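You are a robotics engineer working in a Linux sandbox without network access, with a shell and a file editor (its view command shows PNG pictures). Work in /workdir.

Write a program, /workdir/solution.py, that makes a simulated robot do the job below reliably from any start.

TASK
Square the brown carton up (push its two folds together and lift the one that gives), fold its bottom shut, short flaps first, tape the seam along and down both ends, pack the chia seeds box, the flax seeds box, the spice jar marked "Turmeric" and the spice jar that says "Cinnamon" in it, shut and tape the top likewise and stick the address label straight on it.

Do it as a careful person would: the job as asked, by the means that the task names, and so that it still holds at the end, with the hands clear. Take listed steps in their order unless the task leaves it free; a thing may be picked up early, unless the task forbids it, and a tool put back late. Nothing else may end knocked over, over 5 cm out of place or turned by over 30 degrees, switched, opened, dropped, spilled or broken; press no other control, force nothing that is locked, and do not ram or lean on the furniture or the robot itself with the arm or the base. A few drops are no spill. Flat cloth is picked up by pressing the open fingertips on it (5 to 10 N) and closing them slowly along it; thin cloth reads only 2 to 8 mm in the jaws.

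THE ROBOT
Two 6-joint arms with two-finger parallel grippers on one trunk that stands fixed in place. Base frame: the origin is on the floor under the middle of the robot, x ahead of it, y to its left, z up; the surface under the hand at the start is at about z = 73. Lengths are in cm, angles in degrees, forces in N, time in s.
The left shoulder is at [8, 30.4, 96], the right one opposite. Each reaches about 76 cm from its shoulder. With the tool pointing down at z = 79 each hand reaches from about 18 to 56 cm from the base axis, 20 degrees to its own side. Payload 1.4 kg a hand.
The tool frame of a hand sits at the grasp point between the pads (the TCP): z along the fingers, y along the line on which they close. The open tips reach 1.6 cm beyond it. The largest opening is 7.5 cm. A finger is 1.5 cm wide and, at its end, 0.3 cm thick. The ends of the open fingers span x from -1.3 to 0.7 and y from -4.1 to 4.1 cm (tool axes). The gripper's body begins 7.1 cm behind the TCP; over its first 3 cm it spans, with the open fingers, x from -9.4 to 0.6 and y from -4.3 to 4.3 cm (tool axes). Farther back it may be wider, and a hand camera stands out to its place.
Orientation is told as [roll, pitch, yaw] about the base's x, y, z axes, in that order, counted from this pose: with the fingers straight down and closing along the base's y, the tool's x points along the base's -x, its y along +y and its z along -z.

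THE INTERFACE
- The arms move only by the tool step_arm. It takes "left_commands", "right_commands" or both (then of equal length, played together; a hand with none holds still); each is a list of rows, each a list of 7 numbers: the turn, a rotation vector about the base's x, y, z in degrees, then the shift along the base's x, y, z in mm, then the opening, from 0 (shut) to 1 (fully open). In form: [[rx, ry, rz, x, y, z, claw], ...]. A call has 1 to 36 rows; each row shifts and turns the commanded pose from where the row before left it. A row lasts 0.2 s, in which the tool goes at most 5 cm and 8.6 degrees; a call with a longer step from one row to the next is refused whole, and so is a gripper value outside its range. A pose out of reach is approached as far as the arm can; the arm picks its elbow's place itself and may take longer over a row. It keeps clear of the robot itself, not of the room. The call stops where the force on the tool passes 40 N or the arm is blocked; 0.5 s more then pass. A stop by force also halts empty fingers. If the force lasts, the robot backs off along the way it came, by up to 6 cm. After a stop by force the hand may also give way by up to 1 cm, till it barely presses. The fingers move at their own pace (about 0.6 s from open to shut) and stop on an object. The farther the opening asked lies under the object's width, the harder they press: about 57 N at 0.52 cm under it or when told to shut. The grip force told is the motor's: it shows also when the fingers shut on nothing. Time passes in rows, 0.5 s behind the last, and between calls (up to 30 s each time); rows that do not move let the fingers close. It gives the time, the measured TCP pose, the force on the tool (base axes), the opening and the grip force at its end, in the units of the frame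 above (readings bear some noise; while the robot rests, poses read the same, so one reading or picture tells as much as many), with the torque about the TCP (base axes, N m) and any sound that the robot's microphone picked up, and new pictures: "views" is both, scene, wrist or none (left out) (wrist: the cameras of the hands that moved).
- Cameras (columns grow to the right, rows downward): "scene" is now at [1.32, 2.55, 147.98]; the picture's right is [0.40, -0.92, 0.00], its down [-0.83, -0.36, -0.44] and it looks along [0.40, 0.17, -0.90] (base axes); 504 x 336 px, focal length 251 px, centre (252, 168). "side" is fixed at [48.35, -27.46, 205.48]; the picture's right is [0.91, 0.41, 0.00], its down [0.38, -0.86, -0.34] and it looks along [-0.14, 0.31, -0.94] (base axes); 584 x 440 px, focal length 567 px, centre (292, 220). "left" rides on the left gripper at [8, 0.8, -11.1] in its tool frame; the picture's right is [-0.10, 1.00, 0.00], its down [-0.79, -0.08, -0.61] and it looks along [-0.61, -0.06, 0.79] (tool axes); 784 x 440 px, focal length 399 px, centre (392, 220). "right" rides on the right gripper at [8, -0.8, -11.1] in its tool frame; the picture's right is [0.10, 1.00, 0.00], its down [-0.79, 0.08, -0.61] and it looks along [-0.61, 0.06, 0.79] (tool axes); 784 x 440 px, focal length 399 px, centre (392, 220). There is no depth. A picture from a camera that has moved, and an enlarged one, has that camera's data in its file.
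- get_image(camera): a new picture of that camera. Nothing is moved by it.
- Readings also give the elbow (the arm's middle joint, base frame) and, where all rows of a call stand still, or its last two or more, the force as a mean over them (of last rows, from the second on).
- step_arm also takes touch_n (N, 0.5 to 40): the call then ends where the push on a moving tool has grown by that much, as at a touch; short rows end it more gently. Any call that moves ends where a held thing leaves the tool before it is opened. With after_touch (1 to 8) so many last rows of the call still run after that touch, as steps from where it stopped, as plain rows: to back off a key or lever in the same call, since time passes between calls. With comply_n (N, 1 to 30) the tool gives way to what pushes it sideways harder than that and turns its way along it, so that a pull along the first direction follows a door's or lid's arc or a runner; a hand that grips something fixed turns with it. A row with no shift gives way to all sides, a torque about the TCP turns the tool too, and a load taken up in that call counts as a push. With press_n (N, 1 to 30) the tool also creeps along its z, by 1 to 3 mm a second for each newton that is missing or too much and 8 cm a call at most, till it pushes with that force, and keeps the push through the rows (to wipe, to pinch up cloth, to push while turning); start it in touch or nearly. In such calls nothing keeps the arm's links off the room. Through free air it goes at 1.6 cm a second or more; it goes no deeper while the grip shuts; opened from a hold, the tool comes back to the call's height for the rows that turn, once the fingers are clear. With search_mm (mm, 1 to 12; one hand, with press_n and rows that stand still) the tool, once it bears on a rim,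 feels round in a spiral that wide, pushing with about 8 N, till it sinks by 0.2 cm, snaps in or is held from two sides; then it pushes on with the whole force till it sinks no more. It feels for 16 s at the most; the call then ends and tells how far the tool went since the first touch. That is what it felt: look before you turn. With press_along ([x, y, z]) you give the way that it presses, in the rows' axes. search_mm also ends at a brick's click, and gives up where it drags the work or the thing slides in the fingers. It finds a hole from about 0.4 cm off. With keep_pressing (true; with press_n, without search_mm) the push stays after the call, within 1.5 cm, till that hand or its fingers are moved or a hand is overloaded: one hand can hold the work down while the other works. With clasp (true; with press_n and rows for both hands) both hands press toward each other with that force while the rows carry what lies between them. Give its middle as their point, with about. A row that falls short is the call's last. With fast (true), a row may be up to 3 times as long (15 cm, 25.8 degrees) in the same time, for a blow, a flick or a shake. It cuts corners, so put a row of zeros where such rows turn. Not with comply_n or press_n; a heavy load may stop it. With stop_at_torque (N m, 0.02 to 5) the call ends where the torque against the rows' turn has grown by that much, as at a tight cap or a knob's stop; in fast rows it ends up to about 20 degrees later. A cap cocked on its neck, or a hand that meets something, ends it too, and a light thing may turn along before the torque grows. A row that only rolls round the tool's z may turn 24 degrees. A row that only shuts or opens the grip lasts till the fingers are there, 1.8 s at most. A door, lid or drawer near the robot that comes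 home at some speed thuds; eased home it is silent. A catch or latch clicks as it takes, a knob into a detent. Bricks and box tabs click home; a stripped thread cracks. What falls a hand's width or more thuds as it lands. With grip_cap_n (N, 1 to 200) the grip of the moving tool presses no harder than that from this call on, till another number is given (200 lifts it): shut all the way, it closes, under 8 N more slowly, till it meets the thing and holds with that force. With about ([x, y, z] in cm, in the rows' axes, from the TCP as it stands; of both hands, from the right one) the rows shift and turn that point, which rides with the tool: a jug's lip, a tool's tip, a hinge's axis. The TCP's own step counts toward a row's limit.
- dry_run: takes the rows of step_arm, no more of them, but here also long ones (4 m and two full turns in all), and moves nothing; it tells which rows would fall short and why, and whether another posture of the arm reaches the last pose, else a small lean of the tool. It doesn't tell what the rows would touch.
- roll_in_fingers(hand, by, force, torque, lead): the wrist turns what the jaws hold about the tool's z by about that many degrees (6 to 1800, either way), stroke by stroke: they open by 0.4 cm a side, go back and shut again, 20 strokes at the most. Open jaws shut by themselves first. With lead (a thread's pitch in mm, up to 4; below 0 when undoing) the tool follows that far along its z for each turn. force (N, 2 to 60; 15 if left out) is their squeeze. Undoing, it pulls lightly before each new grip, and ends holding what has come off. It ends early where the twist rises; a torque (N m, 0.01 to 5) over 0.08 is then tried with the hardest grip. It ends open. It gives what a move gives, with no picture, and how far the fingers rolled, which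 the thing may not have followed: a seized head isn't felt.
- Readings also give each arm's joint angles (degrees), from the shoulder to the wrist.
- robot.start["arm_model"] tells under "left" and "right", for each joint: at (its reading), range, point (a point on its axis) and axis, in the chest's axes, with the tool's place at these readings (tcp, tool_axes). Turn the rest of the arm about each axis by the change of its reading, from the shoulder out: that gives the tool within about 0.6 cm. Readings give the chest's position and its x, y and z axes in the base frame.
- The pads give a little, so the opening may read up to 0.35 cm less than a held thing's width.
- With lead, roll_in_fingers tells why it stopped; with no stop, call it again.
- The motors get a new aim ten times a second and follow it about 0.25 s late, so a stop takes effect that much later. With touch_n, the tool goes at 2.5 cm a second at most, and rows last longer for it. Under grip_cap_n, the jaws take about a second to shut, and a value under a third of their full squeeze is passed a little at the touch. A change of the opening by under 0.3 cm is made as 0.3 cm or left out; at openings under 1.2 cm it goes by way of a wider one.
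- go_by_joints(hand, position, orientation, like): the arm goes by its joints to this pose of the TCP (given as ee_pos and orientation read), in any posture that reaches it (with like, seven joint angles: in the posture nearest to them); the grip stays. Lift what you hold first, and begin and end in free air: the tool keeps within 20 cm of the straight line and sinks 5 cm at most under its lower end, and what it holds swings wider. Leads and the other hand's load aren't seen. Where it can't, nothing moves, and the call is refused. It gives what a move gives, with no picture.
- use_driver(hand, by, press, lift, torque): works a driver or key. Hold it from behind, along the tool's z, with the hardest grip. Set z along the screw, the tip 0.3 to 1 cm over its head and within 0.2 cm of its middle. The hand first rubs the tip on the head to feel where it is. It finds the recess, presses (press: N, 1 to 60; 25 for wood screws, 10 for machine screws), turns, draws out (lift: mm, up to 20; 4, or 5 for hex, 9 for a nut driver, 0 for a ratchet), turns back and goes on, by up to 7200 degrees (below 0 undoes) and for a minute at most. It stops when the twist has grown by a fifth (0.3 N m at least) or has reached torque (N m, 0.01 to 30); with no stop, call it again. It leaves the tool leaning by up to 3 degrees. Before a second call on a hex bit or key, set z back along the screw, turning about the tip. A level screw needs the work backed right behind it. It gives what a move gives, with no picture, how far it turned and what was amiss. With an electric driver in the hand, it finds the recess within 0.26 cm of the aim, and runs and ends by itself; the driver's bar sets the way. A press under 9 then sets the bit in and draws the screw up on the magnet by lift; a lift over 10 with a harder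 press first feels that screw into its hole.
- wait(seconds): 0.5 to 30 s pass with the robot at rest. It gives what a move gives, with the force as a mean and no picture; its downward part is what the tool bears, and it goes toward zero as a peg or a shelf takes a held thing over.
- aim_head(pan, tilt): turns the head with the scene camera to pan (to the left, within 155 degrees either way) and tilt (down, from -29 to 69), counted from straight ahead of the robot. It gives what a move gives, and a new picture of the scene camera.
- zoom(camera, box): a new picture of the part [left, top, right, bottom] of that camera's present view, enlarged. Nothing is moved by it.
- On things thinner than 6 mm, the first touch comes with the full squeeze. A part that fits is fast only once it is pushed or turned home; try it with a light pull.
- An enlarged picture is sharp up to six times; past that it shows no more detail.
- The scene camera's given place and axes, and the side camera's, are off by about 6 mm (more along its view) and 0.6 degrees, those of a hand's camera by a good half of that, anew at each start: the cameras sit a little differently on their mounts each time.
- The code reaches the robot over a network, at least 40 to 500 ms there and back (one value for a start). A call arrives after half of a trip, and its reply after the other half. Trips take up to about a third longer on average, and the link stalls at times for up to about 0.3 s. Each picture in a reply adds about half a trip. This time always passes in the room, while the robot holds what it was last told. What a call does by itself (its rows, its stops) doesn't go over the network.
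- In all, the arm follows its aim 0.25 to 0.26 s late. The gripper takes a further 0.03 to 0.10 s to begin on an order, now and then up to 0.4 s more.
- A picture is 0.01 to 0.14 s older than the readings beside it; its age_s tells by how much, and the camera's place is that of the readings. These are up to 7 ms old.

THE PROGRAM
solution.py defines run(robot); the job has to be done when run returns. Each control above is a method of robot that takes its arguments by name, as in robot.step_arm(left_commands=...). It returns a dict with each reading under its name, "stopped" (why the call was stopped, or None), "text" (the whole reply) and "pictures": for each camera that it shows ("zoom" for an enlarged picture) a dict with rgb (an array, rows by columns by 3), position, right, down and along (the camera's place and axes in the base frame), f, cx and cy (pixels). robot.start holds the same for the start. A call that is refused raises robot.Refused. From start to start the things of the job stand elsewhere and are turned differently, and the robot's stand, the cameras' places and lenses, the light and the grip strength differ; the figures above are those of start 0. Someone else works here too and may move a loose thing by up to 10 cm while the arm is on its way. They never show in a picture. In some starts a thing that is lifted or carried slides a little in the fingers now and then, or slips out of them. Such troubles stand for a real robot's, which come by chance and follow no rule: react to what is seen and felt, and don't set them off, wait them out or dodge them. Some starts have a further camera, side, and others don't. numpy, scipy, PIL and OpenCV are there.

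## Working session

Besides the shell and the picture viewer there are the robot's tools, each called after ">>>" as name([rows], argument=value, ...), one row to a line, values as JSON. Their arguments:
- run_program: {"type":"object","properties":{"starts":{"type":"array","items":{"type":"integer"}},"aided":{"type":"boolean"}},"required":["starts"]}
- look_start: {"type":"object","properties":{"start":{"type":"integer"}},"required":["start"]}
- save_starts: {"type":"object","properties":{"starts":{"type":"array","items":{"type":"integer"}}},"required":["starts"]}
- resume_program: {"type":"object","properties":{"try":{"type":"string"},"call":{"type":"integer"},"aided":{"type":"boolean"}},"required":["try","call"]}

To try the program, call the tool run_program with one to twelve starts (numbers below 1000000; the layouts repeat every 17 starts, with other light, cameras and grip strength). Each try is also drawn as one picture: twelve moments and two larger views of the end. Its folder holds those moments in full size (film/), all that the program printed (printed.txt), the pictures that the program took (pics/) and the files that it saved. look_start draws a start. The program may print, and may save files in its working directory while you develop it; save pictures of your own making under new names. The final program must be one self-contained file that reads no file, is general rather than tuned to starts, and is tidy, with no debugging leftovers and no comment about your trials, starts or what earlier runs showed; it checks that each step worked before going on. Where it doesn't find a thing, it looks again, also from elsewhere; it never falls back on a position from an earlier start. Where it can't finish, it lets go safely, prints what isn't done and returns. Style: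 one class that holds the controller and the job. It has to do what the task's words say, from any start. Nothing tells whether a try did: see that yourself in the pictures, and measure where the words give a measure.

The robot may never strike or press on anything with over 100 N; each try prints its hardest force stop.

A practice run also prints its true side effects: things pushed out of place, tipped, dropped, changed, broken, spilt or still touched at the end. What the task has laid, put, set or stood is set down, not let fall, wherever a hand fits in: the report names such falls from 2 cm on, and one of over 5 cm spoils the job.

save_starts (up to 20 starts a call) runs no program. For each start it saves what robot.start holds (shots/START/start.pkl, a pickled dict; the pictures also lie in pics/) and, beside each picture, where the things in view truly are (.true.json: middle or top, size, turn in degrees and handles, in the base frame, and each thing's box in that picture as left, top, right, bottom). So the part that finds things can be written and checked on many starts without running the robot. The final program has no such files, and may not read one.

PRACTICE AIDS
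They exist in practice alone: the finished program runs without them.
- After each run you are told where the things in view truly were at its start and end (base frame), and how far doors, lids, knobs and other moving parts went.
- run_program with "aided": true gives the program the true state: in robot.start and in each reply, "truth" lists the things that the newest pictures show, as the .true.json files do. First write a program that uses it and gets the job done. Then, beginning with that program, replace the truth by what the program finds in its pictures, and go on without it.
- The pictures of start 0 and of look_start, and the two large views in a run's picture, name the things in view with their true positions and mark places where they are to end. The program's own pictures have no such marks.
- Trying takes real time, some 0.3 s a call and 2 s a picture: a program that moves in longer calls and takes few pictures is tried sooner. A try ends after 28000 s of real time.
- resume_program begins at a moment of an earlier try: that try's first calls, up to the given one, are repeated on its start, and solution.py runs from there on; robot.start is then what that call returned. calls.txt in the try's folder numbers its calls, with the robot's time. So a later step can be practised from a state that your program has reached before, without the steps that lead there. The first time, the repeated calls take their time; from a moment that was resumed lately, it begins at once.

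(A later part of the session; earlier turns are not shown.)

View /workdir/view/a.png

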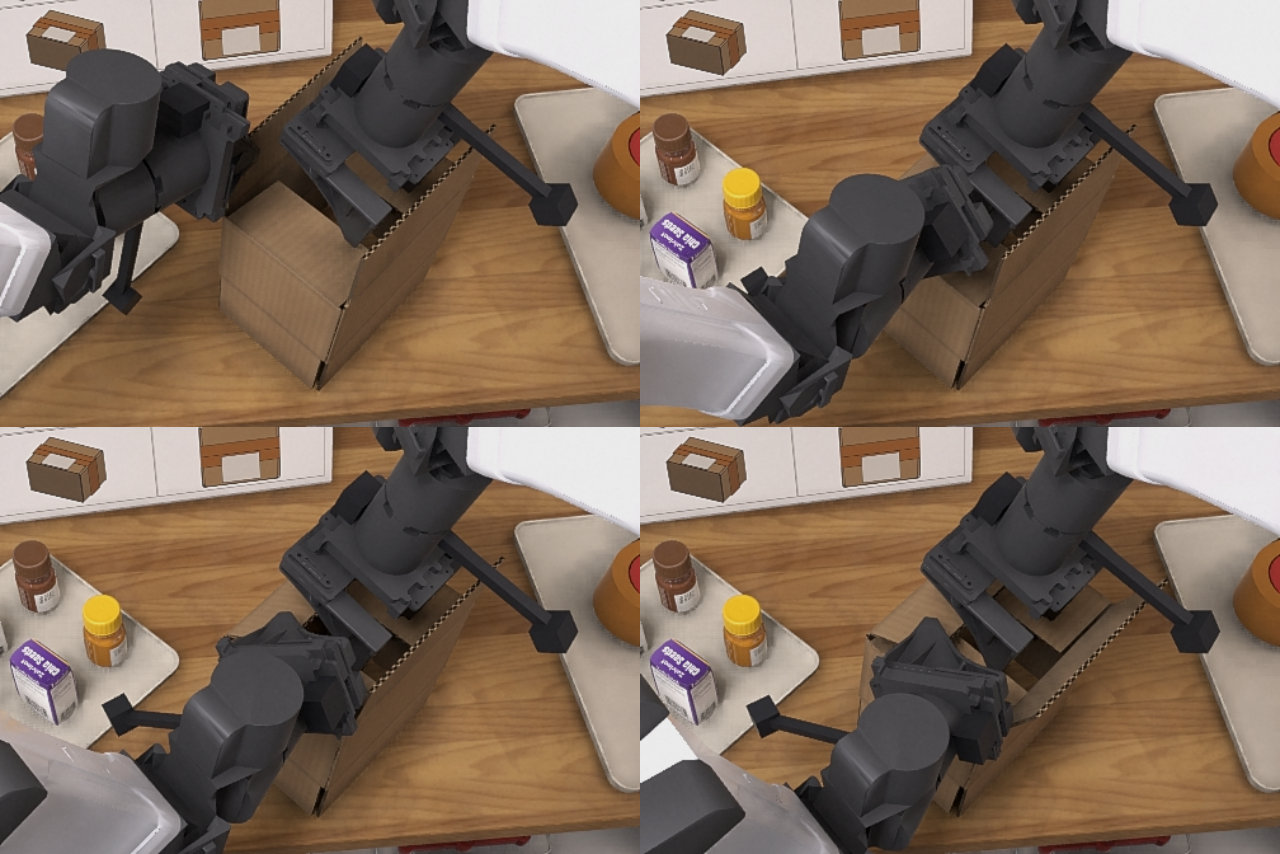

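```bash
cd /workdir && ./build dev/all.py && cat > /tmp/a.py <<'E'
exec(open('tools/restore.py').read().split("if __name__=='__main__':\n  for")[0])
b=restore('087_start151',176)
b.carton=dict(b.carton,frame=standing(47.3,-18.4,-47.4,84.3)); b.carton['frame'][:3,:3]=turn(Z,-47.4)[:3,:3]
print(b.carton['upper'],b.carton['skew'])
b.hold_short_flaps()
wall=FAR; first=-3
for last in 75,68,60:
    states = [dict(state, upper=np.maximum(state['upper'], (-90, 105, -90, 105))) for state in b.with_flaps(np.r_[np.linspace(first, last, 6), 60, 45], wall)]
    ways, rating, along, depth, lean = b.flap_grips('left', wall, states, 3.2, brush=.3)
    r0=b.flap_grips('left', wall, states, 3.2, brush=0)[1]
    rating = np.where((abs(along) > 5) & (along * lean < 0), rating, -1)
    cost=abs(abs(lean) - 62) / 60 + depth / 4 - abs(along) / 10
    near=[carton_panels(b.carton)['upper',NEAR]]
    print('last',last)
    for k in np.argsort(-(rating-cost-9*(rating<0)))[:8]:
        a=b.solve('left',ways[k])[0]; c,r=b.balls('left',a,.35); d=box_distance(c,near[0])-r
        print('  ',along[k],depth[k],lean[k],rating[k].round(2),r0[k].round(2),'near gap',d.min(1)[4:9].round(1),d[7].argmin(),len(r), 'x_z',ways[k][2][2,0].round(2))
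    if last==75:
        k=np.argmax(rating-cost-9*(rating<.2)); V=fetch('runs/089_start151/v.pkl'); ims=[]
        for i,w in ((7,2),(11,6),(12,7)):
            p=V[i]; im=cv2.resize(p['rgb'][:,:,::-1],None,fx=2,fy=2)
            c,r=b.balls('left',b.solve('left',ways[k][w])[0],.35)
            for cc,rr in zip(c[:52],r):
                u=project(p,cc[None])[0]*2; cv2.circle(im,tuple(int(x) for x in u),int(2*rr*p['f']/np.linalg.norm(cc-p['position'])),(0,255,0),1)
            ims.append(im[100:672,100:700])
        cv2.imwrite('view/a.png',np.hstack(ims))
E
python3 /tmp/a.py
```

```text
[-0.   61.43 -5.   62.58] 86.93131039530503
last 75
   7.0 4.5 -75.0 0.14 -0.16 near gap [5.1 2.  0.2 0.2 0.2] 21 63 x_z -0.96
   7.0 5.2 -75.0 0.11 -0.19 near gap [ 5.1  2.2  0.2 -0.2  0.2] 21 63 x_z -0.96
   7.0 3.7 -75.0 -0.03 -0.33 near gap [5.  2.  0.5 0.2 0.4] 25 63 x_z -0.96
   7.0 3.7 -60.0 -0.51 -0.51 near gap [ 4.4  0.9 -0.8 -1.2 -0.9] 24 63 x_z -0.86
   7.0 3.7 -67.5 -0.6 -0.9 near gap [ 4.7  1.1 -0.6 -1.1 -0.6] 24 63 x_z -0.92
   7.0 5.2 -67.5 -0.25 -0.25 near gap [ 4.8  1.7 -0.5 -1.1 -0.6] 21 63 x_z -0.92
   7.0 4.5 -60.0 -0.58 -0.58 near gap [ 4.5  1.1 -1.  -0.6 -1. ] 21 63 x_z -0.86
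   7.0 4.5 -67.5 -0.6 -0.9 near gap [ 4.7  1.3 -1.1 -0.7 -1.1] 24 63 x_z -0.92
last 68
   7.0 3.7 -75.0 0.43 0.13 near gap [5.6 2.7 1.  0.2 0.4] 25 63 x_z -0.96
   7.0 4.5 -75.0 0.45 0.19 near gap [5.6 2.8 0.8 0.2 0.2] 25 63 x_z -0.96
   7.0 5.2 -75.0 0.2 -0.02 near gap [ 5.7  3.   0.9 -0.   0.2] 21 63 x_z -0.96
   7.0 3.7 -60.0 -0.51 -0.51 near gap [ 5.   1.9 -1.3 -1.3 -0.9] 31 63 x_z -0.86
   7.0 3.7 -67.5 -0.6 -0.9 near gap [ 5.2  2.1 -0.1 -1.1 -0.6] 25 63 x_z -0.92
   7.0 5.2 -67.5 -0.25 -0.25 near gap [ 5.4  2.4  0.3 -0.7 -0.6] 21 63 x_z -0.92
   7.0 4.5 -60.0 -0.58 -0.58 near gap [ 5.1  1.9 -0.7 -0.7 -1. ] 24 63 x_z -0.86
   7.0 4.5 -67.5 -0.6 -0.9 near gap [ 5.3  2.3 -0.  -0.8 -1.1] 24 63 x_z -0.92
last 60
   7.0 3.7 -75.0 0.67 0.37 near gap [6.2 3.6 1.6 0.4 0.4] 25 63 x_z -0.96
   7.0 4.5 -75.0 0.45 0.19 near gap [6.2 3.8 1.5 0.2 0.2] 25 63 x_z -0.96
   7.0 5.2 -75.0 0.2 0.19 near gap [6.3 3.9 1.7 0.2 0.2] 25 63 x_z -0.96
   7.0 3.7 -67.5 -0.24 -0.54 near gap [ 5.8  3.2  0.4 -0.6 -0.6] 25 63 x_z -0.92
   7.0 3.7 -60.0 -0.51 -0.51 near gap [ 5.7  3.  -0.  -0.9 -0.9] 25 63 x_z -0.86
   7.0 5.2 -67.5 -0.25 -0.25 near gap [ 6.1  3.4  1.  -0.6 -0.6] 25 63 x_z -0.92
   7.0 4.5 -60.0 -0.58 -0.58 near gap [ 5.8  3.   0.4 -1.  -1. ] 25 63 x_z -0.86
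   7.0 4.5 -67.5 -0.6 -0.9 near gap [ 6.   3.4  0.6 -1.1 -1.1] 25 63 x_z -0.92
```

View /workdir/view/a.png

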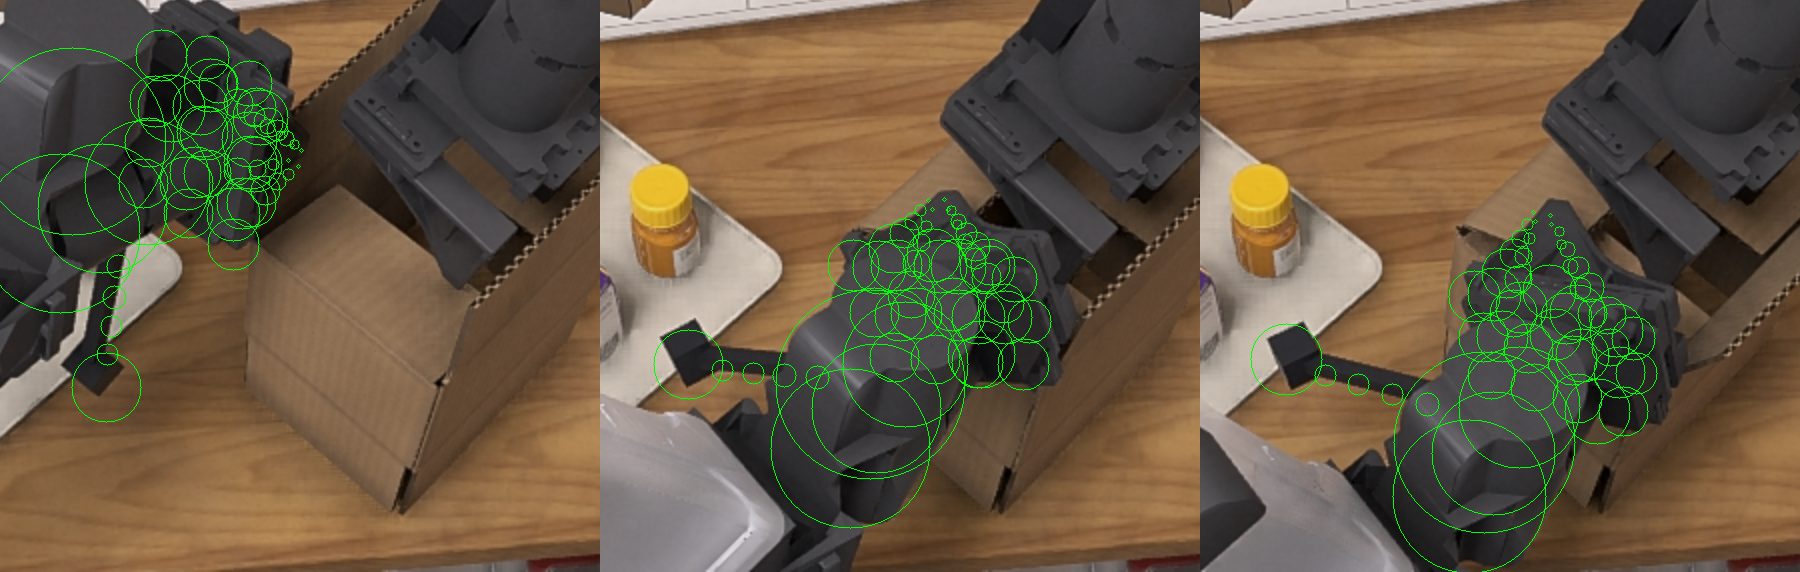

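```bash
cd /workdir && cat > /tmp/e.py <<'E'
from tools.ed import sub
sub('src/h_carry.py',"""        place, depth, lean, side = grid(np.linspace(2 - half, half - 2, 9), [3.7, 4.5, 5.2], np.arange(-75, 76, 7.5), [1, -1])
""","""        places = np.r_[1 - half, np.linspace(2 - half, half - 2, 9), half - 1]
        place, depth, lean, side = grid(places, [3.7, 4.5, 5.2], np.arange(-75, 76, 7.5), [1, -1])
""")
sub('src/h_carry.py',"""        free = (box_distance(apply(grips, HAND_BALLS[:, :3]), flap) - HAND_BALLS[:, 3]).min(1) > .4
""","""        free = (box_distance(apply(grips, HAND_BALLS[:, :3]), flap) - HAND_BALLS[:, 3]).min(1) > .4
        free &= abs(place + TIP * sin(lean)) < half - 2.2 + 2 * (abs(place) < half - 1.5)
""")
E
PYTHONPATH=. python3 /tmp/e.py; sed -i 's/b.tell(f"{len(V)-1} {list(ways)\[0\]\[0\]} R{apply(T,b.fingertip(.right.)).round(1)} L{apply(T,b.fingertip(.left.)).round(1)} FR{b.reading\[.right_contact_force.\]}")/b.tell(f"L{apply(T,b.fingertip(\x27left\x27)).round(1)}") if 6<len(V)<16 else 0/' dev/splay.py; grep -c FR dev/splay.py; cat >> dev/splay.py <<'E'
    b.shut_long_flaps(); b.mark('04'); b.tape_shut()
E
./build dev/splay.py runs/087_start151/st_0176*
```

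```text
0
```

>>> resume_program(try="087_start151", call=176, aided=true)

```text
start 151: the program ran to its end; ended at 811 s after 149 calls; force stops 0; side effects: none; picture: runs/090_start151/film.png
truly, at the start (base frame, cm): brown carton middle [51.7, -17.8, 73.2], turned -101.0 degrees; chia seeds box middle [50.8, 9.1, 77.2], turned 46.0 degrees; brown carton inside top [47.6, -17.0, 79.8], turned -101.0 degrees; flax seeds box middle [58.8, 16.2, 77.2], turned 37.0 degrees; spice jar middle [56.6, 2.9, 77.0], turned 52.0 degrees; spice jar middle [64.4, 9.9, 77.0], turned 34.0 degrees; address label middle [47.9, 20.1, 81.0], turned 42.0 degrees; brown carton left bottom flap middle [44.6, -13.9, 73.8], turned to 0.0 degrees (shut 90.0, open 0.0); brown carton front bottom flap middle [43.8, -16.3, 73.2], turned to 0.0 degrees (shut 90.0, open 0.0); brown carton back bottom flap middle [41.3, -29.0, 74.0], turned to 0.0 degrees (shut 90.0, open 0.0); label feeder middle [45.4, 23.0, 77.2], turned 42.0 degrees; brown carton left wall middle [52.2, -15.4, 73.8], turned to 2.0 degrees (shut 90.0, open 0.0); brown carton back wall middle [49.2, -30.6, 74.0], turned to 178.0 degrees (shut 90.0, open 0.0); lid middle [56.6, 2.9, 79.9], turned 52.0 degrees; brown carton left top flap middle [59.8, -16.8, 73.8], turned to 0.0 degrees (shut 90.0, open 0.0); brown carton front top flap middle [59.7, -19.4, 73.2], turned to 0.0 degrees (shut 90.0, open 0.0)
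truly, at the end (base frame, cm): brown carton middle [42.0, -22.8, 84.4], turned -48.0 degrees; chia seeds box middle [50.8, 9.1, 77.2], turned 46.0 degrees; brown carton inside top [47.0, -18.4, 88.6], turned -48.0 degrees; flax seeds box middle [58.8, 16.3, 77.2], turned 37.0 degrees; spice jar middle [56.6, 2.9, 77.0], turned 52.0 degrees; spice jar middle [64.4, 9.9, 77.0], turned 34.0 degrees; address label middle [47.9, 20.1, 81.0], turned 42.0 degrees; red tape gun middle [51.2, -57.9, 76.4], turned 25.0 degrees; parcel fittings tray middle [53.3, -56.9, 73.4], turned -88.0 degrees; brown carton right wall middle [53.1, -25.2, 84.4], turned to 89.5 degrees (shut 90.0, open 0.0); brown carton right bottom flap middle [50.9, -22.8, 88.8], turned to 89.9 degrees (shut 90.0, open 0.0); brown carton front top flap middle [42.1, -22.7, 76.3], turned to 1.5 degrees (shut 90.0, open 0.0); brown carton front bottom flap middle [44.5, -20.6, 89.2], turned to 90.3 degrees (shut 90.0, open 0.0)
truly, parts that move: brown carton left bottom flap turns from 90 (shut) to 0 (open) degrees: 0 at the start, 0 to 99.2 on the way, 89.9 at the end; brown carton front bottom flap turns from 90 (shut) to 0 (open) degrees: 0 at the start, -19.2 to 90.4 on the way, 90.3 at the end; brown carton back bottom flap turns from 90 (shut) to 0 (open) degrees: 0 at the start, -4.9 to 90.4 on the way, 90.3 at the end; brown carton left wall turns from 90 (shut) to 0 (open) degrees: 2 at the start, 2 to 89.5 on the way, 89.5 at the end; brown carton back wall turns from 90 (shut) to 0 (open) degrees: 178 at the start, 90.5 to 178 on the way, 90.5 at the end; brown carton left top flap turns from 90 (shut) to 0 (open) degrees: 0 at the start, 0 to 1.3 on the way, 1.2 at the end; brown carton front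 top flap turns from 90 (shut) to 0 (open) degrees: 0 at the start, -3.3 to 2.5 on the way, 1.5 at the end; brown carton right wall turns from 90 (shut) to 0 (open) degrees: 87 at the start, 86.9 to 89.5 on the way, 89.5 at the end
   confirm carton 0.34 623
   overlap 0.9437333
  m q=1.16 at [ 47.4 -18.2  84.3] yaw -48.0 skew 87 up [-1. 60. -4. 63.] [190]  C=[41.6, -22.6, 84.4] yaw -48.0 tilt 90
   confirm carton 0.24 690
   overlap 0.87613386
[209] L[-6.1  6.9  2.9] C=[41.5, -22.6, 84.4] yaw -48.0 tilt 90 backB=-5 leftB=97 rightB=100 rightW=87
[212] L[-6.2  6.8  2.6] C=[41.5, -22.6, 84.4] yaw -48.0 tilt 90 backB=-5 leftB=97 rightB=100 rightW=87
[215] L[-6.1  6.   2.6] C=[41.5, -22.6, 84.4] yaw -48.0 tilt 90 backB=10 leftB=97 rightB=100 rightW=87
[218] L[-6.1  5.3  2.4] C=[41.5, -22.6, 84.4] yaw -48.0 tilt 90 backB=26 leftB=97 rightB=100 rightW=87
[221] L[-6.1  4.6  1.9] C=[41.5, -22.6, 84.4] yaw -48.0 tilt 90 backB=42 leftB=97 rightB=100 rightW=87
[224] L[-6.2  3.9  1.3] C=[41.5, -22.6, 84.4] yaw -48.0 tilt 90 backB=57 frontB=-3 leftB=97 rightB=100 rightW=87
[227] L[-6.1  3.5  1.4] C=[41.4, -22.6, 84.4] yaw -48.0 tilt 87 backB=67 frontB=-19 frontT=-3 leftB=99 rightB=101 rightW=87
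[231] L[-6.1  3.9  1.4] C=[41.4, -22.8, 84.4] yaw -48.0 tilt 90 backB=60 frontB=-8 frontT=2 leftB=99 rightB=101 rightW=87
[234] L[-6.   4.5  2.1] C=[41.4, -22.8, 84.4] yaw -48.0 tilt 90 backB=45 frontB=-8 frontT=2 leftB=99 rightB=101 rightW=87
  m q=1.20 at [ 47.6 -18.6  84.3] yaw -48.5 skew 88 up [-11.  91.  38.  89.] [250]  C=[41.4, -22.8, 84.4] yaw -48.0 tilt 90 frontB=-8
   confirm carton 0.36 549
   overlap 0.7721395
  m q=1.25 at [ 48.2 -18.3  84.3] yaw -48.5 skew 89 up [41. 87. 30. 89.] [265]  C=[42.1, -22.6, 84.4] yaw -48.0 tilt 90 frontB=42
[265] 04 t=651 real=167 cpu=10
   confirm tape gun 0.66 300
   confirm tape gun 0.69 302
   gun [ 0.5  -0.16 -0.47 -0.45  0.9  -0.62] 0.53
   roll [12.69 -0.01 -3.92] 
   roll [10.13  0.05 -3.69]  rip
   roll [10.1  -0.07 -0.54]  rip
   roll [11.39  0.3   0.12] 
   roll [7.81 0.33 1.12] 
   roll [7.46 0.06 1.04]  rip
   roll [ 2.05 -0.14  1.02]  rip, rip
x   roll [-8.14 -0.24  1.24]  rip, rip, rip rip, rip,
   roll [-11.11   0.44  -0.49] 
   roll [-10.02  -0.09  -0.97]  rip
   roll [-9.99  0.01 -3.45]  rip
   roll [-10.05   0.27  -3.84]  rip, snap
   roll [-13.47   0.44   4.4 ] 
  m q=1.20 at [ 48.  -18.4  84.3] yaw -48.5 skew 89 up [89. 87. 89. 89.] [324]  C=[42.0, -22.8, 84.4] yaw -48.0 tilt 90 frontB=90 rightB=90 rightW=90
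   tape [-1.29 -0.48 -1.27 -0.49]
```

```bash
cd /workdir && cat > /tmp/a.py <<'E'
from S import *
V=fetch('runs/090_start151/v.pkl')
ims=[cv2.resize(V[i]['rgb'][60:336,60:440,::-1],None,fx=2,fy=2,interpolation=cv2.INTER_CUBIC) for i in (11,12)]
cv2.imwrite('view/a.png',np.hstack(ims))
E
./py /tmp/a.py
```

```text
(no output)
```

View /workdir/view/a.png

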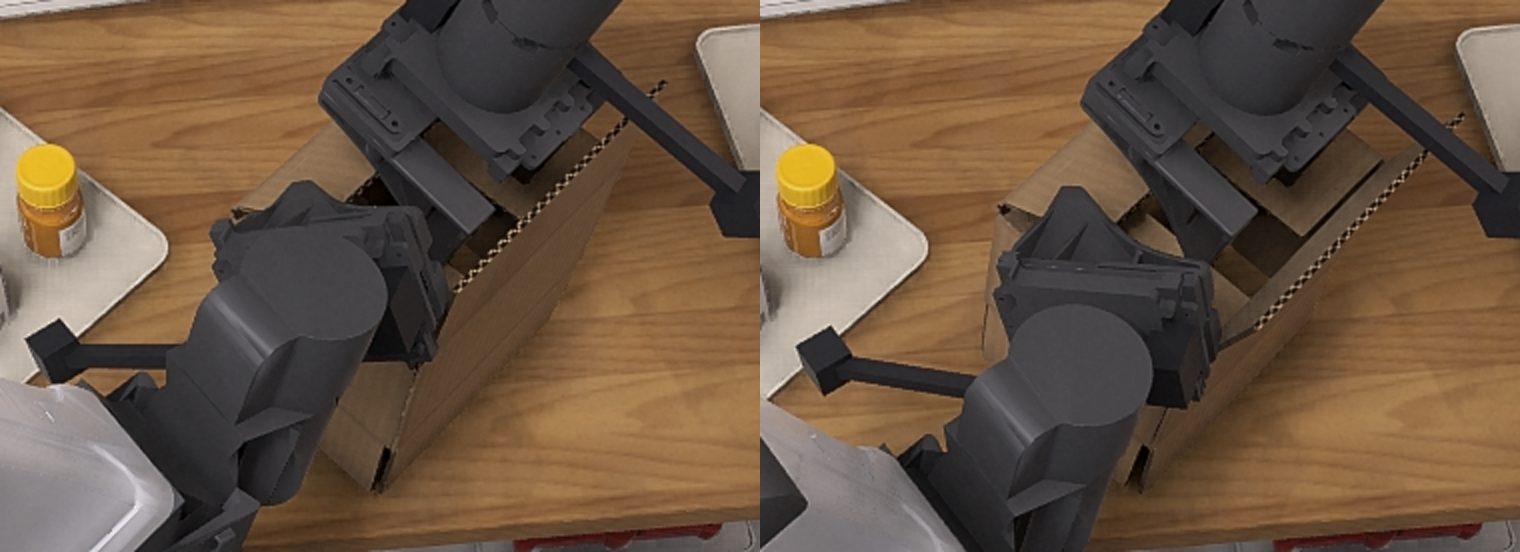

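```bash
cd /workdir && ./build dev/all.py && cat > /tmp/a.py <<'E'
exec(open('tools/restore.py').read().split("if __name__=='__main__':\n  for")[0])
b=restore('087_start151',176)
b.carton=dict(b.carton,frame=standing(47.4,-18.2,-48,84.3))
b.hold_short_flaps()
wall=FAR; first=-4
for last in 75,68:
    states = [dict(state, upper=np.maximum(state['upper'], (-90, 105, -90, 105))) for state in b.with_flaps(np.r_[np.linspace(first, last, 6), 60, 45], wall)]
    ways, rating, along, depth, lean = b.flap_grips('left', wall, states, 3.2, brush=.3)
    rating = np.where((abs(along) > 5) & (along * lean < 0), rating, -1)
    cost=abs(abs(lean) - 62) / 60 + depth / 4 - abs(along) / 10
    near=[carton_panels(b.carton)['upper',NEAR]]
    print('last',last)
    for k in np.argsort(-(rating-cost-9*(rating<0)))[:8]:
        a=b.solve('left',ways[k])[0]; c,r=b.balls('left',a,.35); d=box_distance(c,near[0])-r
        print('  ',along[k],depth[k],lean[k],rating[k].round(2),'near gap',d.min(1)[4:9].round(1),d[7].argmin(),len(r), 'x_z',ways[k][2][2,0].round(2))
    if last==75:
        k=np.argmax(rating-cost-9*(rating<.2)); V=fetch('runs/090_start151/v.pkl'); ims=[]
        for i,w in ((11,6),(12,7)):
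            p=V[i]; im=cv2.resize(p['rgb'][:,:,::-1],None,fx=2,fy=2)
            c,r=b.balls('left',b.solve('left',ways[k][w])[0],.35)
            for j in [0,1,*range(20,43),*range(43,50)]:
                u=project(p,c[j][None])[0]*2; cv2.circle(im,tuple(int(x) for x in u),int(2*r[j]*p['f']/np.linalg.norm(c[j]-p['position'])),(0,255,0),1)
            for q in corners(near[0]): cv2.circle(im,tuple(int(x) for x in project(p,q[None])[0]*2),3,(0,0,255),-1)
            ims.append(im[120:672,120:880])
        cv2.imwrite('view/a.png',np.hstack(ims))
E
python3 /tmp/a.py
```

```text
last 75
   8.0 3.7 -67.5 0.23 near gap [ 5.2  1.8  0.1 -0.1  0. ] 24 63 x_z -0.92
   8.0 3.7 -75.0 0.35 near gap [5.6 2.9 1.4 1.2 1.4] 25 63 x_z -0.96
   8.0 4.5 -75.0 0.53 near gap [5.8 2.9 1.2 1.  1.2] 21 63 x_z -0.96
   8.0 5.2 -75.0 0.65 near gap [5.8 3.  1.2 0.7 1.2] 21 63 x_z -0.96
   8.0 4.5 -67.5 0.23 near gap [ 5.2  2.  -0.1 -0.1 -0.1] 21 63 x_z -0.92
   7.0 4.5 -75.0 0.14 near gap [5.2 2.1 0.2 0.2 0.2] 21 63 x_z -0.96
   8.0 5.2 -67.5 0.04 near gap [ 5.4  2.3  0.1 -0.3  0.1] 21 63 x_z -0.92
   7.0 5.2 -75.0 0.11 near gap [ 5.3  2.3  0.2 -0.2  0.2] 21 63 x_z -0.96
last 68
   8.0 4.5 -75.0 0.96 near gap [6.2 3.5 1.6 1.2 1.2] 21 63 x_z -0.96
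   8.0 3.7 -75.0 0.72 near gap [6.2 3.4 1.7 1.2 1.4] 25 63 x_z -0.96
   8.0 5.2 -75.0 0.98 near gap [6.3 3.7 1.7 0.8 1.2] 21 63 x_z -0.96
   8.0 3.7 -67.5 0.23 near gap [ 5.7  2.6  0.7 -0.1  0. ] 25 63 x_z -0.92
   7.0 3.7 -75.0 0.43 near gap [5.7 2.7 1.  0.2 0.4] 25 63 x_z -0.96
   8.0 4.5 -67.5 0.23 near gap [ 5.8  2.9  0.6 -0.  -0.1] 24 63 x_z -0.92
   7.0 4.5 -75.0 0.45 near gap [5.7 2.9 0.8 0.2 0.2] 25 63 x_z -0.96
   8.0 5.2 -67.5 0.1 near gap [ 5.9  3.2  0.9 -0.2  0.1] 21 63 x_z -0.92
```

View /workdir/view/a.png

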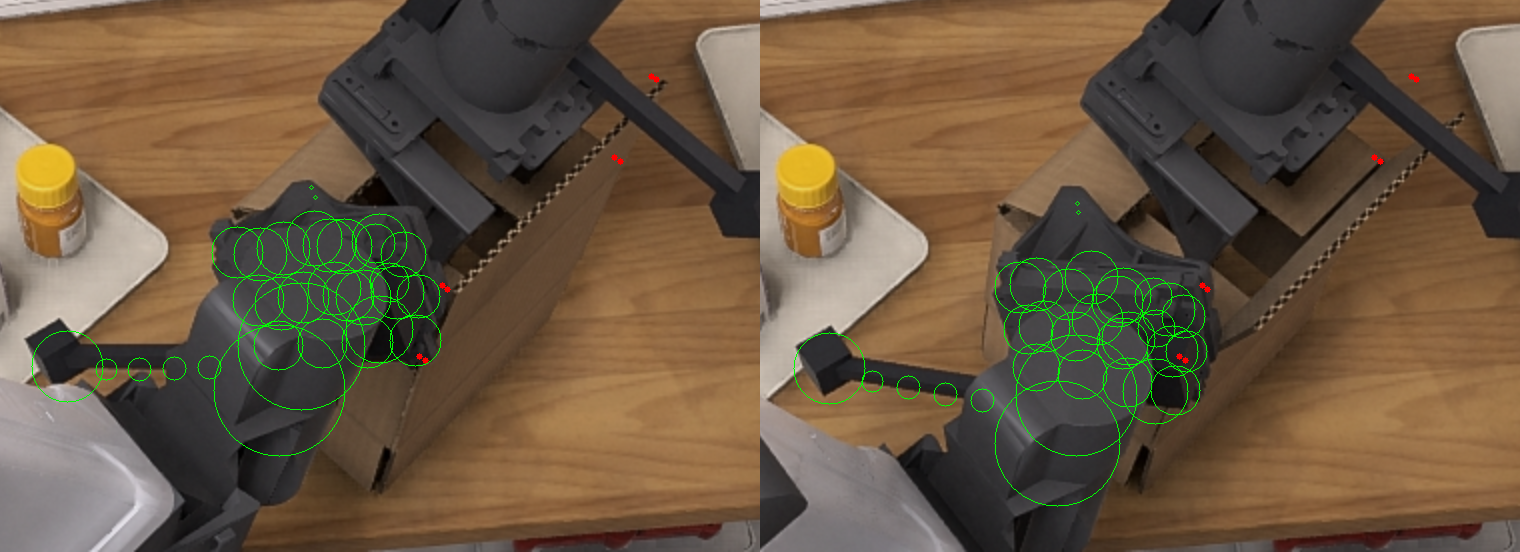

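```bash
cd /workdir && cat > /tmp/e.py <<'E'
from tools.ed import sub
sub('src/i_fold.py',"""        self.turn_flap('left', wall, ways, rating, abs(abs(lean) - 62) / 60 + depth / 4 - abs(along) / 10, gap, 35)
""","""        if self.carton['upper'][(wall + 2) % 4] < 20:
            cost = depth / 8 - abs(along) / 2 - abs(lean) / 15  # keeps the gripper's body beyond the other flap's end
        else:
            cost = depth / 4 + abs(abs(along) - 7) / 10 + abs(abs(lean) - 62) / 60
        self.turn_flap('left', wall, ways, rating, cost, gap, 35)
""")
E
PYTHONPATH=. python3 /tmp/e.py; sed -i 's/; b.tape_shut()//' dev/splay.py; ./build dev/splay.py runs/087_start151/st_0176*
```

```text
(no output)
```

>>> resume_program(try="087_start151", call=176, aided=true)

```text
start 151: the program ran to its end; ended at 651 s after 89 calls; force stops 0; side effects: none; picture: runs/091_start151/film.png
truly, at the start (base frame, cm): brown carton middle [51.7, -17.8, 73.2], turned -101.0 degrees; chia seeds box middle [50.8, 9.1, 77.2], turned 46.0 degrees; brown carton inside top [47.6, -17.0, 79.8], turned -101.0 degrees; flax seeds box middle [58.8, 16.2, 77.2], turned 37.0 degrees; spice jar middle [56.6, 2.9, 77.0], turned 52.0 degrees; spice jar middle [64.4, 9.9, 77.0], turned 34.0 degrees; address label middle [47.9, 20.1, 81.0], turned 42.0 degrees; brown carton left bottom flap middle [44.6, -13.9, 73.8], turned to 0.0 degrees (shut 90.0, open 0.0); brown carton front bottom flap middle [43.8, -16.3, 73.2], turned to 0.0 degrees (shut 90.0, open 0.0); brown carton back bottom flap middle [41.3, -29.0, 74.0], turned to 0.0 degrees (shut 90.0, open 0.0); label feeder middle [45.4, 23.0, 77.2], turned 42.0 degrees; brown carton left wall middle [52.2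, -15.4, 73.8], turned to 2.0 degrees (shut 90.0, open 0.0); brown carton back wall middle [49.2, -30.6, 74.0], turned to 178.0 degrees (shut 90.0, open 0.0); lid middle [56.6, 2.9, 79.9], turned 52.0 degrees; brown carton left top flap middle [59.8, -16.8, 73.8], turned to 0.0 degrees (shut 90.0, open 0.0); brown carton front top flap middle [59.7, -19.4, 73.2], turned to 0.0 degrees (shut 90.0, open 0.0)
truly, at the end (base frame, cm): brown carton middle [41.9, -22.8, 84.4], turned -48.0 degrees; chia seeds box middle [50.8, 9.1, 77.2], turned 46.0 degrees; brown carton inside top [46.9, -18.4, 88.6], turned -48.0 degrees; flax seeds box middle [58.8, 16.3, 77.2], turned 37.0 degrees; spice jar middle [56.6, 2.9, 77.0], turned 52.0 degrees; spice jar middle [64.4, 9.9, 77.0], turned 34.0 degrees; address label middle [47.9, 20.1, 81.0], turned 42.0 degrees; brown carton front bottom flap middle [43.6, -21.3, 91.7], turned to 42.0 degrees (shut 90.0, open 0.0); parcel fittings tray middle [53.3, -56.9, 73.4], turned -88.0 degrees; red tape gun middle [53.2, -56.4, 76.4], turned 2.0 degrees
truly, parts that move: brown carton left bottom flap turns from 90 (shut) to 0 (open) degrees: 0 at the start, 0 to 98.7 on the way, 86.4 at the end; brown carton front bottom flap turns from 90 (shut) to 0 (open) degrees: 0 at the start, -1.5 to 75.1 on the way, 42 at the end; brown carton back bottom flap turns from 90 (shut) to 0 (open) degrees: 0 at the start, -4.1 to 74.7 on the way, 33.5 at the end; brown carton left wall turns from 90 (shut) to 0 (open) degrees: 2 at the start, 2 to 89.1 on the way, 89.1 at the end; brown carton back wall turns from 90 (shut) to 0 (open) degrees: 178 at the start, 90.9 to 178 on the way, 90.9 at the end; brown carton left top flap turns from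 90 (shut) to 0 (open) degrees: 0 at the start, 0 to 1.3 on the way, 1.2 at the end; brown carton front top flap turns from 90 (shut) to 0 (open) degrees: 0 at the start, 0 to 1.2 on the way, 0.3 at the end; brown carton right wall turns from 90 (shut) to 0 (open) degrees: 87 at the start, 86.9 to 89.1 on the way, 89.1 at the end
   confirm carton 0.34 624
   overlap 0.9438938
  m q=1.18 at [ 47.5 -18.3  84.3] yaw -47.2 skew 87 up [-2. 60. -3. 63.] [190]  C=[41.7, -22.7, 84.4] yaw -47.0 tilt 90
   confirm carton 0.24 692
   overlap 0.8863743
[209] L[-5.9  7.   4.7] C=[41.6, -22.7, 84.4] yaw -47.0 tilt 90 backB=-4 leftB=98 rightB=101 rightW=87
[212] L[-6.   7.   4.4] C=[41.6, -22.7, 84.4] yaw -47.0 tilt 90 backB=-4 leftB=98 rightB=101 rightW=87
[215] L[-6.   5.6  4.3] C=[41.6, -22.7, 84.4] yaw -48.0 tilt 90 backB=11 leftB=98 rightB=101 rightW=87
[218] L[-6.   4.4  4. ] C=[41.6, -22.7, 84.4] yaw -48.0 tilt 90 backB=26 leftB=98 rightB=101 rightW=87
[221] L[-6.   3.3  3.2] C=[41.6, -22.7, 84.4] yaw -48.0 tilt 90 backB=43 leftB=98 rightB=101 rightW=87
[224] L[-6.   2.5  2.2] C=[41.6, -22.7, 84.4] yaw -48.0 tilt 90 backB=58 leftB=98 rightB=101 rightW=87
[227] L[-6.  2.  1.] C=[41.6, -22.7, 84.4] yaw -48.0 tilt 90 backB=74 leftB=98 rightB=101 rightW=87
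[231] L[-5.9  2.6  2.2] C=[41.6, -22.8, 84.4] yaw -47.0 tilt 90 backB=60 leftB=98 rightB=101 rightW=87
[234] L[-5.9  3.4  3.3] C=[41.6, -22.8, 84.4] yaw -47.0 tilt 90 backB=45 leftB=99 rightB=101 rightW=87
  m q=1.22 at [ 47.7 -18.5  84.3] yaw -47.9 skew 88 up [-3. 90. 43. 89.] [250]  C=[41.6, -22.8, 84.4] yaw -47.0 tilt 90
   confirm carton 0.38 522
   overlap 0.77554077
  m q=1.28 at [ 47.9 -18.5  84.3] yaw -48.3 skew 89 up [42. 87. 34. 89.] [265]  C=[41.9, -22.8, 84.4] yaw -48.0 tilt 90 frontB=42
[265] 04 t=649 real=154 cpu=9
```

```bash
cd /workdir && cat > dev/from.py <<'E'
def run(robot):
    import sys
    out = sys.stdout; sys.stdout = open('log.txt', 'w', buffering=1)
    b = Dev(robot); b.first, b.last = FIRST, LAST
    try: b.do_job()
    except Exception: traceback.print_exc(file=sys.stdout)
    sys.stdout = out; L = open('log.txt').read().splitlines()
    print(*[' '.join(l.split())[:170] for l in L if not l.startswith(('   confirm','   overlap','   roll','   check'))][:34], sep='\n')
E
cat > from <<'E'
#!/bin/bash
# from RUN CALL FIRST LAST
cd /workdir; (echo "FIRST, LAST = $3, $4"; cat dev/from.py) > dev/_from.py; ./build dev/_from.py runs/$1/st_$(printf %04d $2)*
E
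chmod +x from; ./from 087_start87 581 12 13
```

```text
(no output)
```

>>> resume_program(try="087_start87", call=581, aided=true)

```text
start 87: the program ran to its end; ended at 1706 s after 78 calls; force stops 0; side effects: none; picture: runs/092_start87/film.png
truly, at the start (base frame, cm): brown carton middle [40.4, -10.0, 73.2], turned -94.0 degrees; chia seeds box middle [32.5, 17.2, 77.2], turned 21.0 degrees; brown carton inside top [36.2, -9.7, 79.8], turned -94.0 degrees; flax seeds box middle [42.7, 20.3, 77.2], turned 12.0 degrees; spice jar middle [35.2, 9.1, 77.0], turned 27.0 degrees; spice jar middle [45.2, 12.2, 77.0], turned 9.0 degrees; address label middle [34.5, 28.4, 81.0], turned 17.0 degrees; label feeder middle [33.4, 32.0, 77.2], turned 17.0 degrees; lid middle [35.2, 9.1, 79.9], turned 27.0 degrees; parcel parts tray middle [36.3, 22.5, 73.4], turned 17.0 degrees; lid middle [45.2, 12.2, 79.9], turned 9.0 degrees; brown carton left bottom flap middle [32.8, -6.9, 73.8], turned to 0.0 degrees (shut 90.0, open 0.0); brown carton front bottom flap middle [32.2, -9.4, 73.2], turned to 0.0 degrees (shut 90.0, open 0.0); brown carton left wall middle [40.5, -7.4, 73.8], turned to 2.0 degrees (shut 90.0, open 0.0); brown carton back bottom flap middle [31.4, -22.4, 74.0], turned to 0.0 degrees (shut 90.0, open 0.0); brown carton back wall middle [39.5, -22.9, 74.0], turned to 178.0 degrees (shut 90.0, open 0.0)
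truly, at the end (base frame, cm): brown carton middle [52.1, -14.3, 78.0], turned -49.0 degrees; chia seeds box middle [51.0, -19.8, 77.4], turned -147.0 degrees; brown carton inside top [47.0, -18.7, 73.8], turned -49.0 degrees; flax seeds box middle [47.0, -14.6, 77.4], turned 37.0 degrees; spice jar middle [46.3, -22.4, 75.8], turned -155.0 degrees; spice jar middle [42.7, -17.6, 77.2], turned 81.0 degrees; address label middle [34.5, 28.4, 81.0], turned 17.0 degrees; red tape gun middle [38.4, -48.1, 76.4], turned 21.0 degrees; parcel fittings tray middle [37.9, -45.6, 73.4], turned -93.0 degrees; label feeder middle [33.4, 32.0, 77.2], turned 17.0 degrees; brown carton back top flap middle [43.7, -21.7, 85.3], turned to 41.4 degrees (shut 90.0, open 0.0); brown carton back wall middle [42.0, -23.2, 78.0], turned to 90.4 degrees (shut 90.0, open 0.0); parcel parts tray middle [36.3, 22.5, 73.4], turned 17.0 degrees
truly, parts that move: brown carton left bottom flap turns from 90 (shut) to 0 (open) degrees: 0 at the start, -0.1 to 109.3 on the way, 89.6 at the end; brown carton front bottom flap turns from 90 (shut) to 0 (open) degrees: 0 at the start, -2 to 90.4 on the way, 90.1 at the end; brown carton left wall turns from 90 (shut) to 0 (open) degrees: 2 at the start, 2 to 133.5 on the way, 89.6 at the end; brown carton back bottom flap turns from 90 (shut) to 0 (open) degrees: 0 at the start, -13.3 to 90.4 on the way, 90 at the end; brown carton back wall turns from 90 (shut) to 0 (open) degrees: 178 at the start, 46.5 to 178 on the way, 90.4 at the end; brown carton left top flap turns from 90 (shut) to 0 (open) degrees: 0 at the start, -12.9 to 100.4 on the way, 85.5 at the end; brown carton front top flap turns from 90 (shut) to 0 (open) degrees: 0 at the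 start, -11.3 to 75 on the way, 39 at the end; brown carton back top flap turns from 90 (shut) to 0 (open) degrees: 0 at the start, -19.5 to 75 on the way, 41.4 at the end
m q=1.06 at [ 34. -11.7 78.2] yaw -101.1 skew 90 up [-5. -2. -0. -4.] [596] C=[41.2, -12.6, 78.0] yaw -101.0 tilt 90 rightW=90
m q=1.24 at [ 34. -11.7 78.2] yaw -101.1 skew 90 up [-5. 58. -2. 59.] [609] C=[41.2, -12.6, 78.0] yaw -101.0 tilt 90 rightT=58 rightW=90
[609] 12foldshortopflap t=1571 real=83 cpu=6
m q=1.13 at [ 46.3 -18.8 78.2] yaw -49.8 skew 90 up [-6. 58. -0. 60.] [623] C=[52.1, -14.1, 78.0] yaw -50.0 tilt 90 backT=-5
m q=1.18 at [ 46.6 -19.1 78.2] yaw -49.6 skew 91 up [-6. 86. 41. 91.] [643] C=[52.0, -14.2, 78.0] yaw -49.0 tilt 90 backT=-5
m q=1.31 at [ 46.5 -19.2 78.2] yaw -49.3 skew 90 up [42. 85. 38. 89.] [659] C=[52.1, -14.3, 78.0] yaw -49.0 tilt 90 backT=41
[659] 13foldlongtopflap t=1704 real=228 cpu=15
The carton is packed, taped and labelled.
```

```bash
cd /workdir && ./from 087_start98 370 8 11
```

```text
(no output)
```

>>> resume_program(try="087_start98", call=370, aided=true)

```text
start 98: the program ran to its end; ended at 1484 s after 168 calls; force stops 0; side effects: none; picture: runs/093_start98/film.png
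truly, at the start (base frame, cm): brown carton middle [51.3, -6.9, 73.2], turned -70.0 degrees; chia seeds box middle [55.8, 38.9, 77.2], turned -172.0 degrees; brown carton inside top [47.3, -8.3, 79.8], turned -70.0 degrees; flax seeds box middle [45.1, 38.1, 77.2], turned 179.0 degrees; spice jar middle [55.0, 47.3, 77.0], turned -166.0 degrees; spice jar middle [44.5, 46.6, 77.0], turned 176.0 degrees; address label middle [51.3, 28.4, 81.0], turned -176.0 degrees; brown carton left bottom flap middle [43.1, -7.1, 73.8], turned to 0.0 degrees (shut 90.0, open 0.0); brown carton front bottom flap middle [43.6, -9.6, 73.2], turned to 0.0 degrees (shut 90.0, open 0.0); lid middle [44.5, 46.6, 79.9], turned 176.0 degrees; brown carton left wall middle [50.4, -4.5, 73.8], turned to 2.0 degrees (shut 90.0, open 0.0); brown carton back bottom flap middle [48.0, -21.8, 74.0], turned to 0.0 degrees (shut 90.0, open 0.0); brown carton left top flap middle [57.7, -1.9, 73.8], turned to 0.0 degrees (shut 90.0, open 0.0); lid middle [55.0, 47.3, 79.9], turned -166.0 degrees; label feeder middle [51.6, 24.6, 77.2], turned -176.0 degrees; brown carton front top flap middle [58.9, -4.1, 73.2], turned to 0.0 degrees (shut 90.0, open 0.0)
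truly, at the end (base frame, cm): brown carton middle [45.1, -11.6, 78.0], turned -99.0 degrees; chia seeds box middle [40.5, -14.6, 77.4], turned 169.0 degrees; brown carton inside top [38.5, -10.6, 73.8], turned -99.0 degrees; flax seeds box middle [41.8, -7.9, 77.4], turned 171.0 degrees; spice jar middle [34.8, -13.1, 77.2], turned 60.0 degrees; spice jar middle [35.3, -8.2, 77.1], turned 138.0 degrees; address label middle [51.3, 28.4, 81.0], turned -176.0 degrees; red tape gun middle [47.6, -47.2, 76.4], turned 36.0 degrees; parcel fittings tray middle [49.2, -45.1, 73.4], turned -86.0 degrees; brown carton right top flap middle [37.1, -19.6, 85.7], turned to 0.0 degrees (shut 90.0, open 0.0); brown carton right wall middle [37.0, -19.6, 78.0], turned to 89.9 degrees (shut 90.0, open 0.0)
truly, parts that move: brown carton left bottom flap turns from 90 (shut) to 0 (open) degrees: 0 at the start, -0.9 to 99.5 on the way, 89.8 at the end; brown carton front bottom flap turns from 90 (shut) to 0 (open) degrees: 0 at the start, -31.5 to 90.4 on the way, 90.2 at the end; brown carton left wall turns from 90 (shut) to 0 (open) degrees: 2 at the start, 2 to 132.5 on the way, 89.9 at the end; brown carton back bottom flap turns from 90 (shut) to 0 (open) degrees: 0 at the start, -13.1 to 90.4 on the way, 90.2 at the end; brown carton left top flap turns from 90 (shut) to 0 (open) degrees: 0 at the start, 0 to 0 on the way, -0 at the end; brown carton front top flap turns from 90 (shut) to 0 (open) degrees: 0 at the start, -9.4 to 3.7 on the way, 0.2 at the end; brown carton back wall turns from 90 (shut) to 0 (open) degrees: 178 at the start, 47.5 to 178 on the way, 90.1 at the end; brown carton back top flap turns from 90 (shut) to 0 (open) degrees: 0 at the start, 0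 to 2.5 on the way, 1 at the end
chia seeds box True left 0.27 [-0.57 -0. -0.82] [ 40.13 -14.56 73.7 ]
width 3.58 [-0.02 -0.17 0.1 ]
[382] in ['pack', 'carry_goods', 'steer']
TROUBLE something is in the way of the left hand
SEARCH q=1.32 at [ 38.1 -10.7 78.2] yaw -99.3 skew 90 up [ 2. -1. -2. -0.] [401] C=[45.1, -11.6, 78.0] yaw -99.0 tilt 90 rightW=90
chia seeds box True left 0.34 [-0.57 -0. -0.82] [ 40.1 -14.51 73.7 ]
width 3.60 [-0.05 -0.09 0.18]
[411] in ['pack', 'carry_goods', 'steer']
TROUBLE something is in the way of the left hand
SEARCH q=1.33 at [ 38.2 -10.7 78.2] yaw -99.4 skew 90 up [ 2. -1. -2. -0.] [430] C=[45.1, -11.6, 78.0] yaw -99.0 tilt 90 rightW=90
chia seeds box True left 0.34 [-0.57 -0. -0.82] [ 40.11 -14.52 73.7 ]
width 3.55 [-0.01 -0.06 -0. ]
down [ 0.22 -0.03 0.13]
m q=1.24 at [ 38.2 -10.7 78.2] yaw -99.1 skew 90 up [ 2. -1. -2. -1.] [450] C=[45.1, -11.6, 78.0] yaw -99.0 tilt 90 rightW=90
packed [3.78 2.7 ] -2.93 0.52
[451] 08packchiaseedbox t=1282 real=174 cpu=37
flax seeds box True left 0.48 [-0.57 -0. -0.82] [41.06 -7.87 73.7 ]
width 3.52 [0.03 0.02 0.22]
[459] STOP ["left joints allow a turn about the tool's z of: [100.0, -140.0]", 'stopped in row 5 (left hand): the held thing left the tool; the commanded pose is now the 
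left now [-14.0, 8.8, 0.0, 127.3, 6.4, 82.7, -13.6] F [-0.9, 0.3, -0.3]
[460] in ['pack', 'carry_goods', 'move', 'follow', 'send', 'send']
TROUBLE an arm was stopped: stopped in row 5 (left hand): the held thing left the tool; the commanded pose is now the measured one
SEARCH q=1.29 at [ 38.2 -10.7 78.2] yaw -99.3 skew 90 up [ 2. -1. -2. -0.] [474] C=[45.1, -11.6, 78.0] yaw -99.0 tilt 90 rightW=90
flax seeds box True left 0.48 [-0.57 -0. -0.82] [41.06 -7.87 73.7 ]
width 3.55 [ 0.02 -0.09 0.16]
down [ 0.08 -0.13 0.09]
m q=1.20 at [ 38.2 -10.7 78.2] yaw -99.1 skew 90 up [ 2. -1. -2. -1.] [495] C=[45.1, -11.6, 78.0] yaw -99.0 tilt 90 rightW=90
packed [-3.2 2.93] 0.15 0.56
[496] 09packflaxseedbox t=1379 real=256 cpu=56
turmeric jar True left 0.40 [-0.09 -0. -1. ] [ 34.29 -13.63 73.7 ]
width 3.88 [0.23 0.07 0.69]
down [ 0.08 -0.09 0.71]
m q=1.18 at [ 38.1 -10.7 78.2] yaw -99.1 skew 90 up [ 3. -1. -2. -2.] [517] C=[45.1, -11.6, 78.0] yaw -99.0 tilt 90 rightW=90
[517] 10packturmjar t=1433 real=296 cpu=59
```

```bash
cd /workdir && cat > dev/low.py <<'E'
def run(robot):
    b = Dev(robot); V=[]; b.verbose=True
    old=b.follow
    def follow(ways,**o):
        r=old(ways,**o)
        if b.load['left'] and np.linalg.norm(b.fingertip('left')-b.carton['frame'][:3,3])<28:
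            V.append((b.photo(b.carton['frame'][None,:3,3],3),b.hand_picture('left'),b.balls('left',b.hand_angles('left'),3.6),b.carton))
            t=b.true('chia seeds box'); print(apply(np.linalg.inv(b.carton['frame']),b.fingertip('left')).round(1),[(x['tilt'],x['centre']) for x in t],end='')
            b.tell(look=False)
        return r
    b.follow=follow
    try: b.pack('chia seeds box')
    except Trouble as e: print(e)
    keep('v',V)
E
./build dev/low.py runs/087_start98/st_0370*
```

```text
(no output)
```

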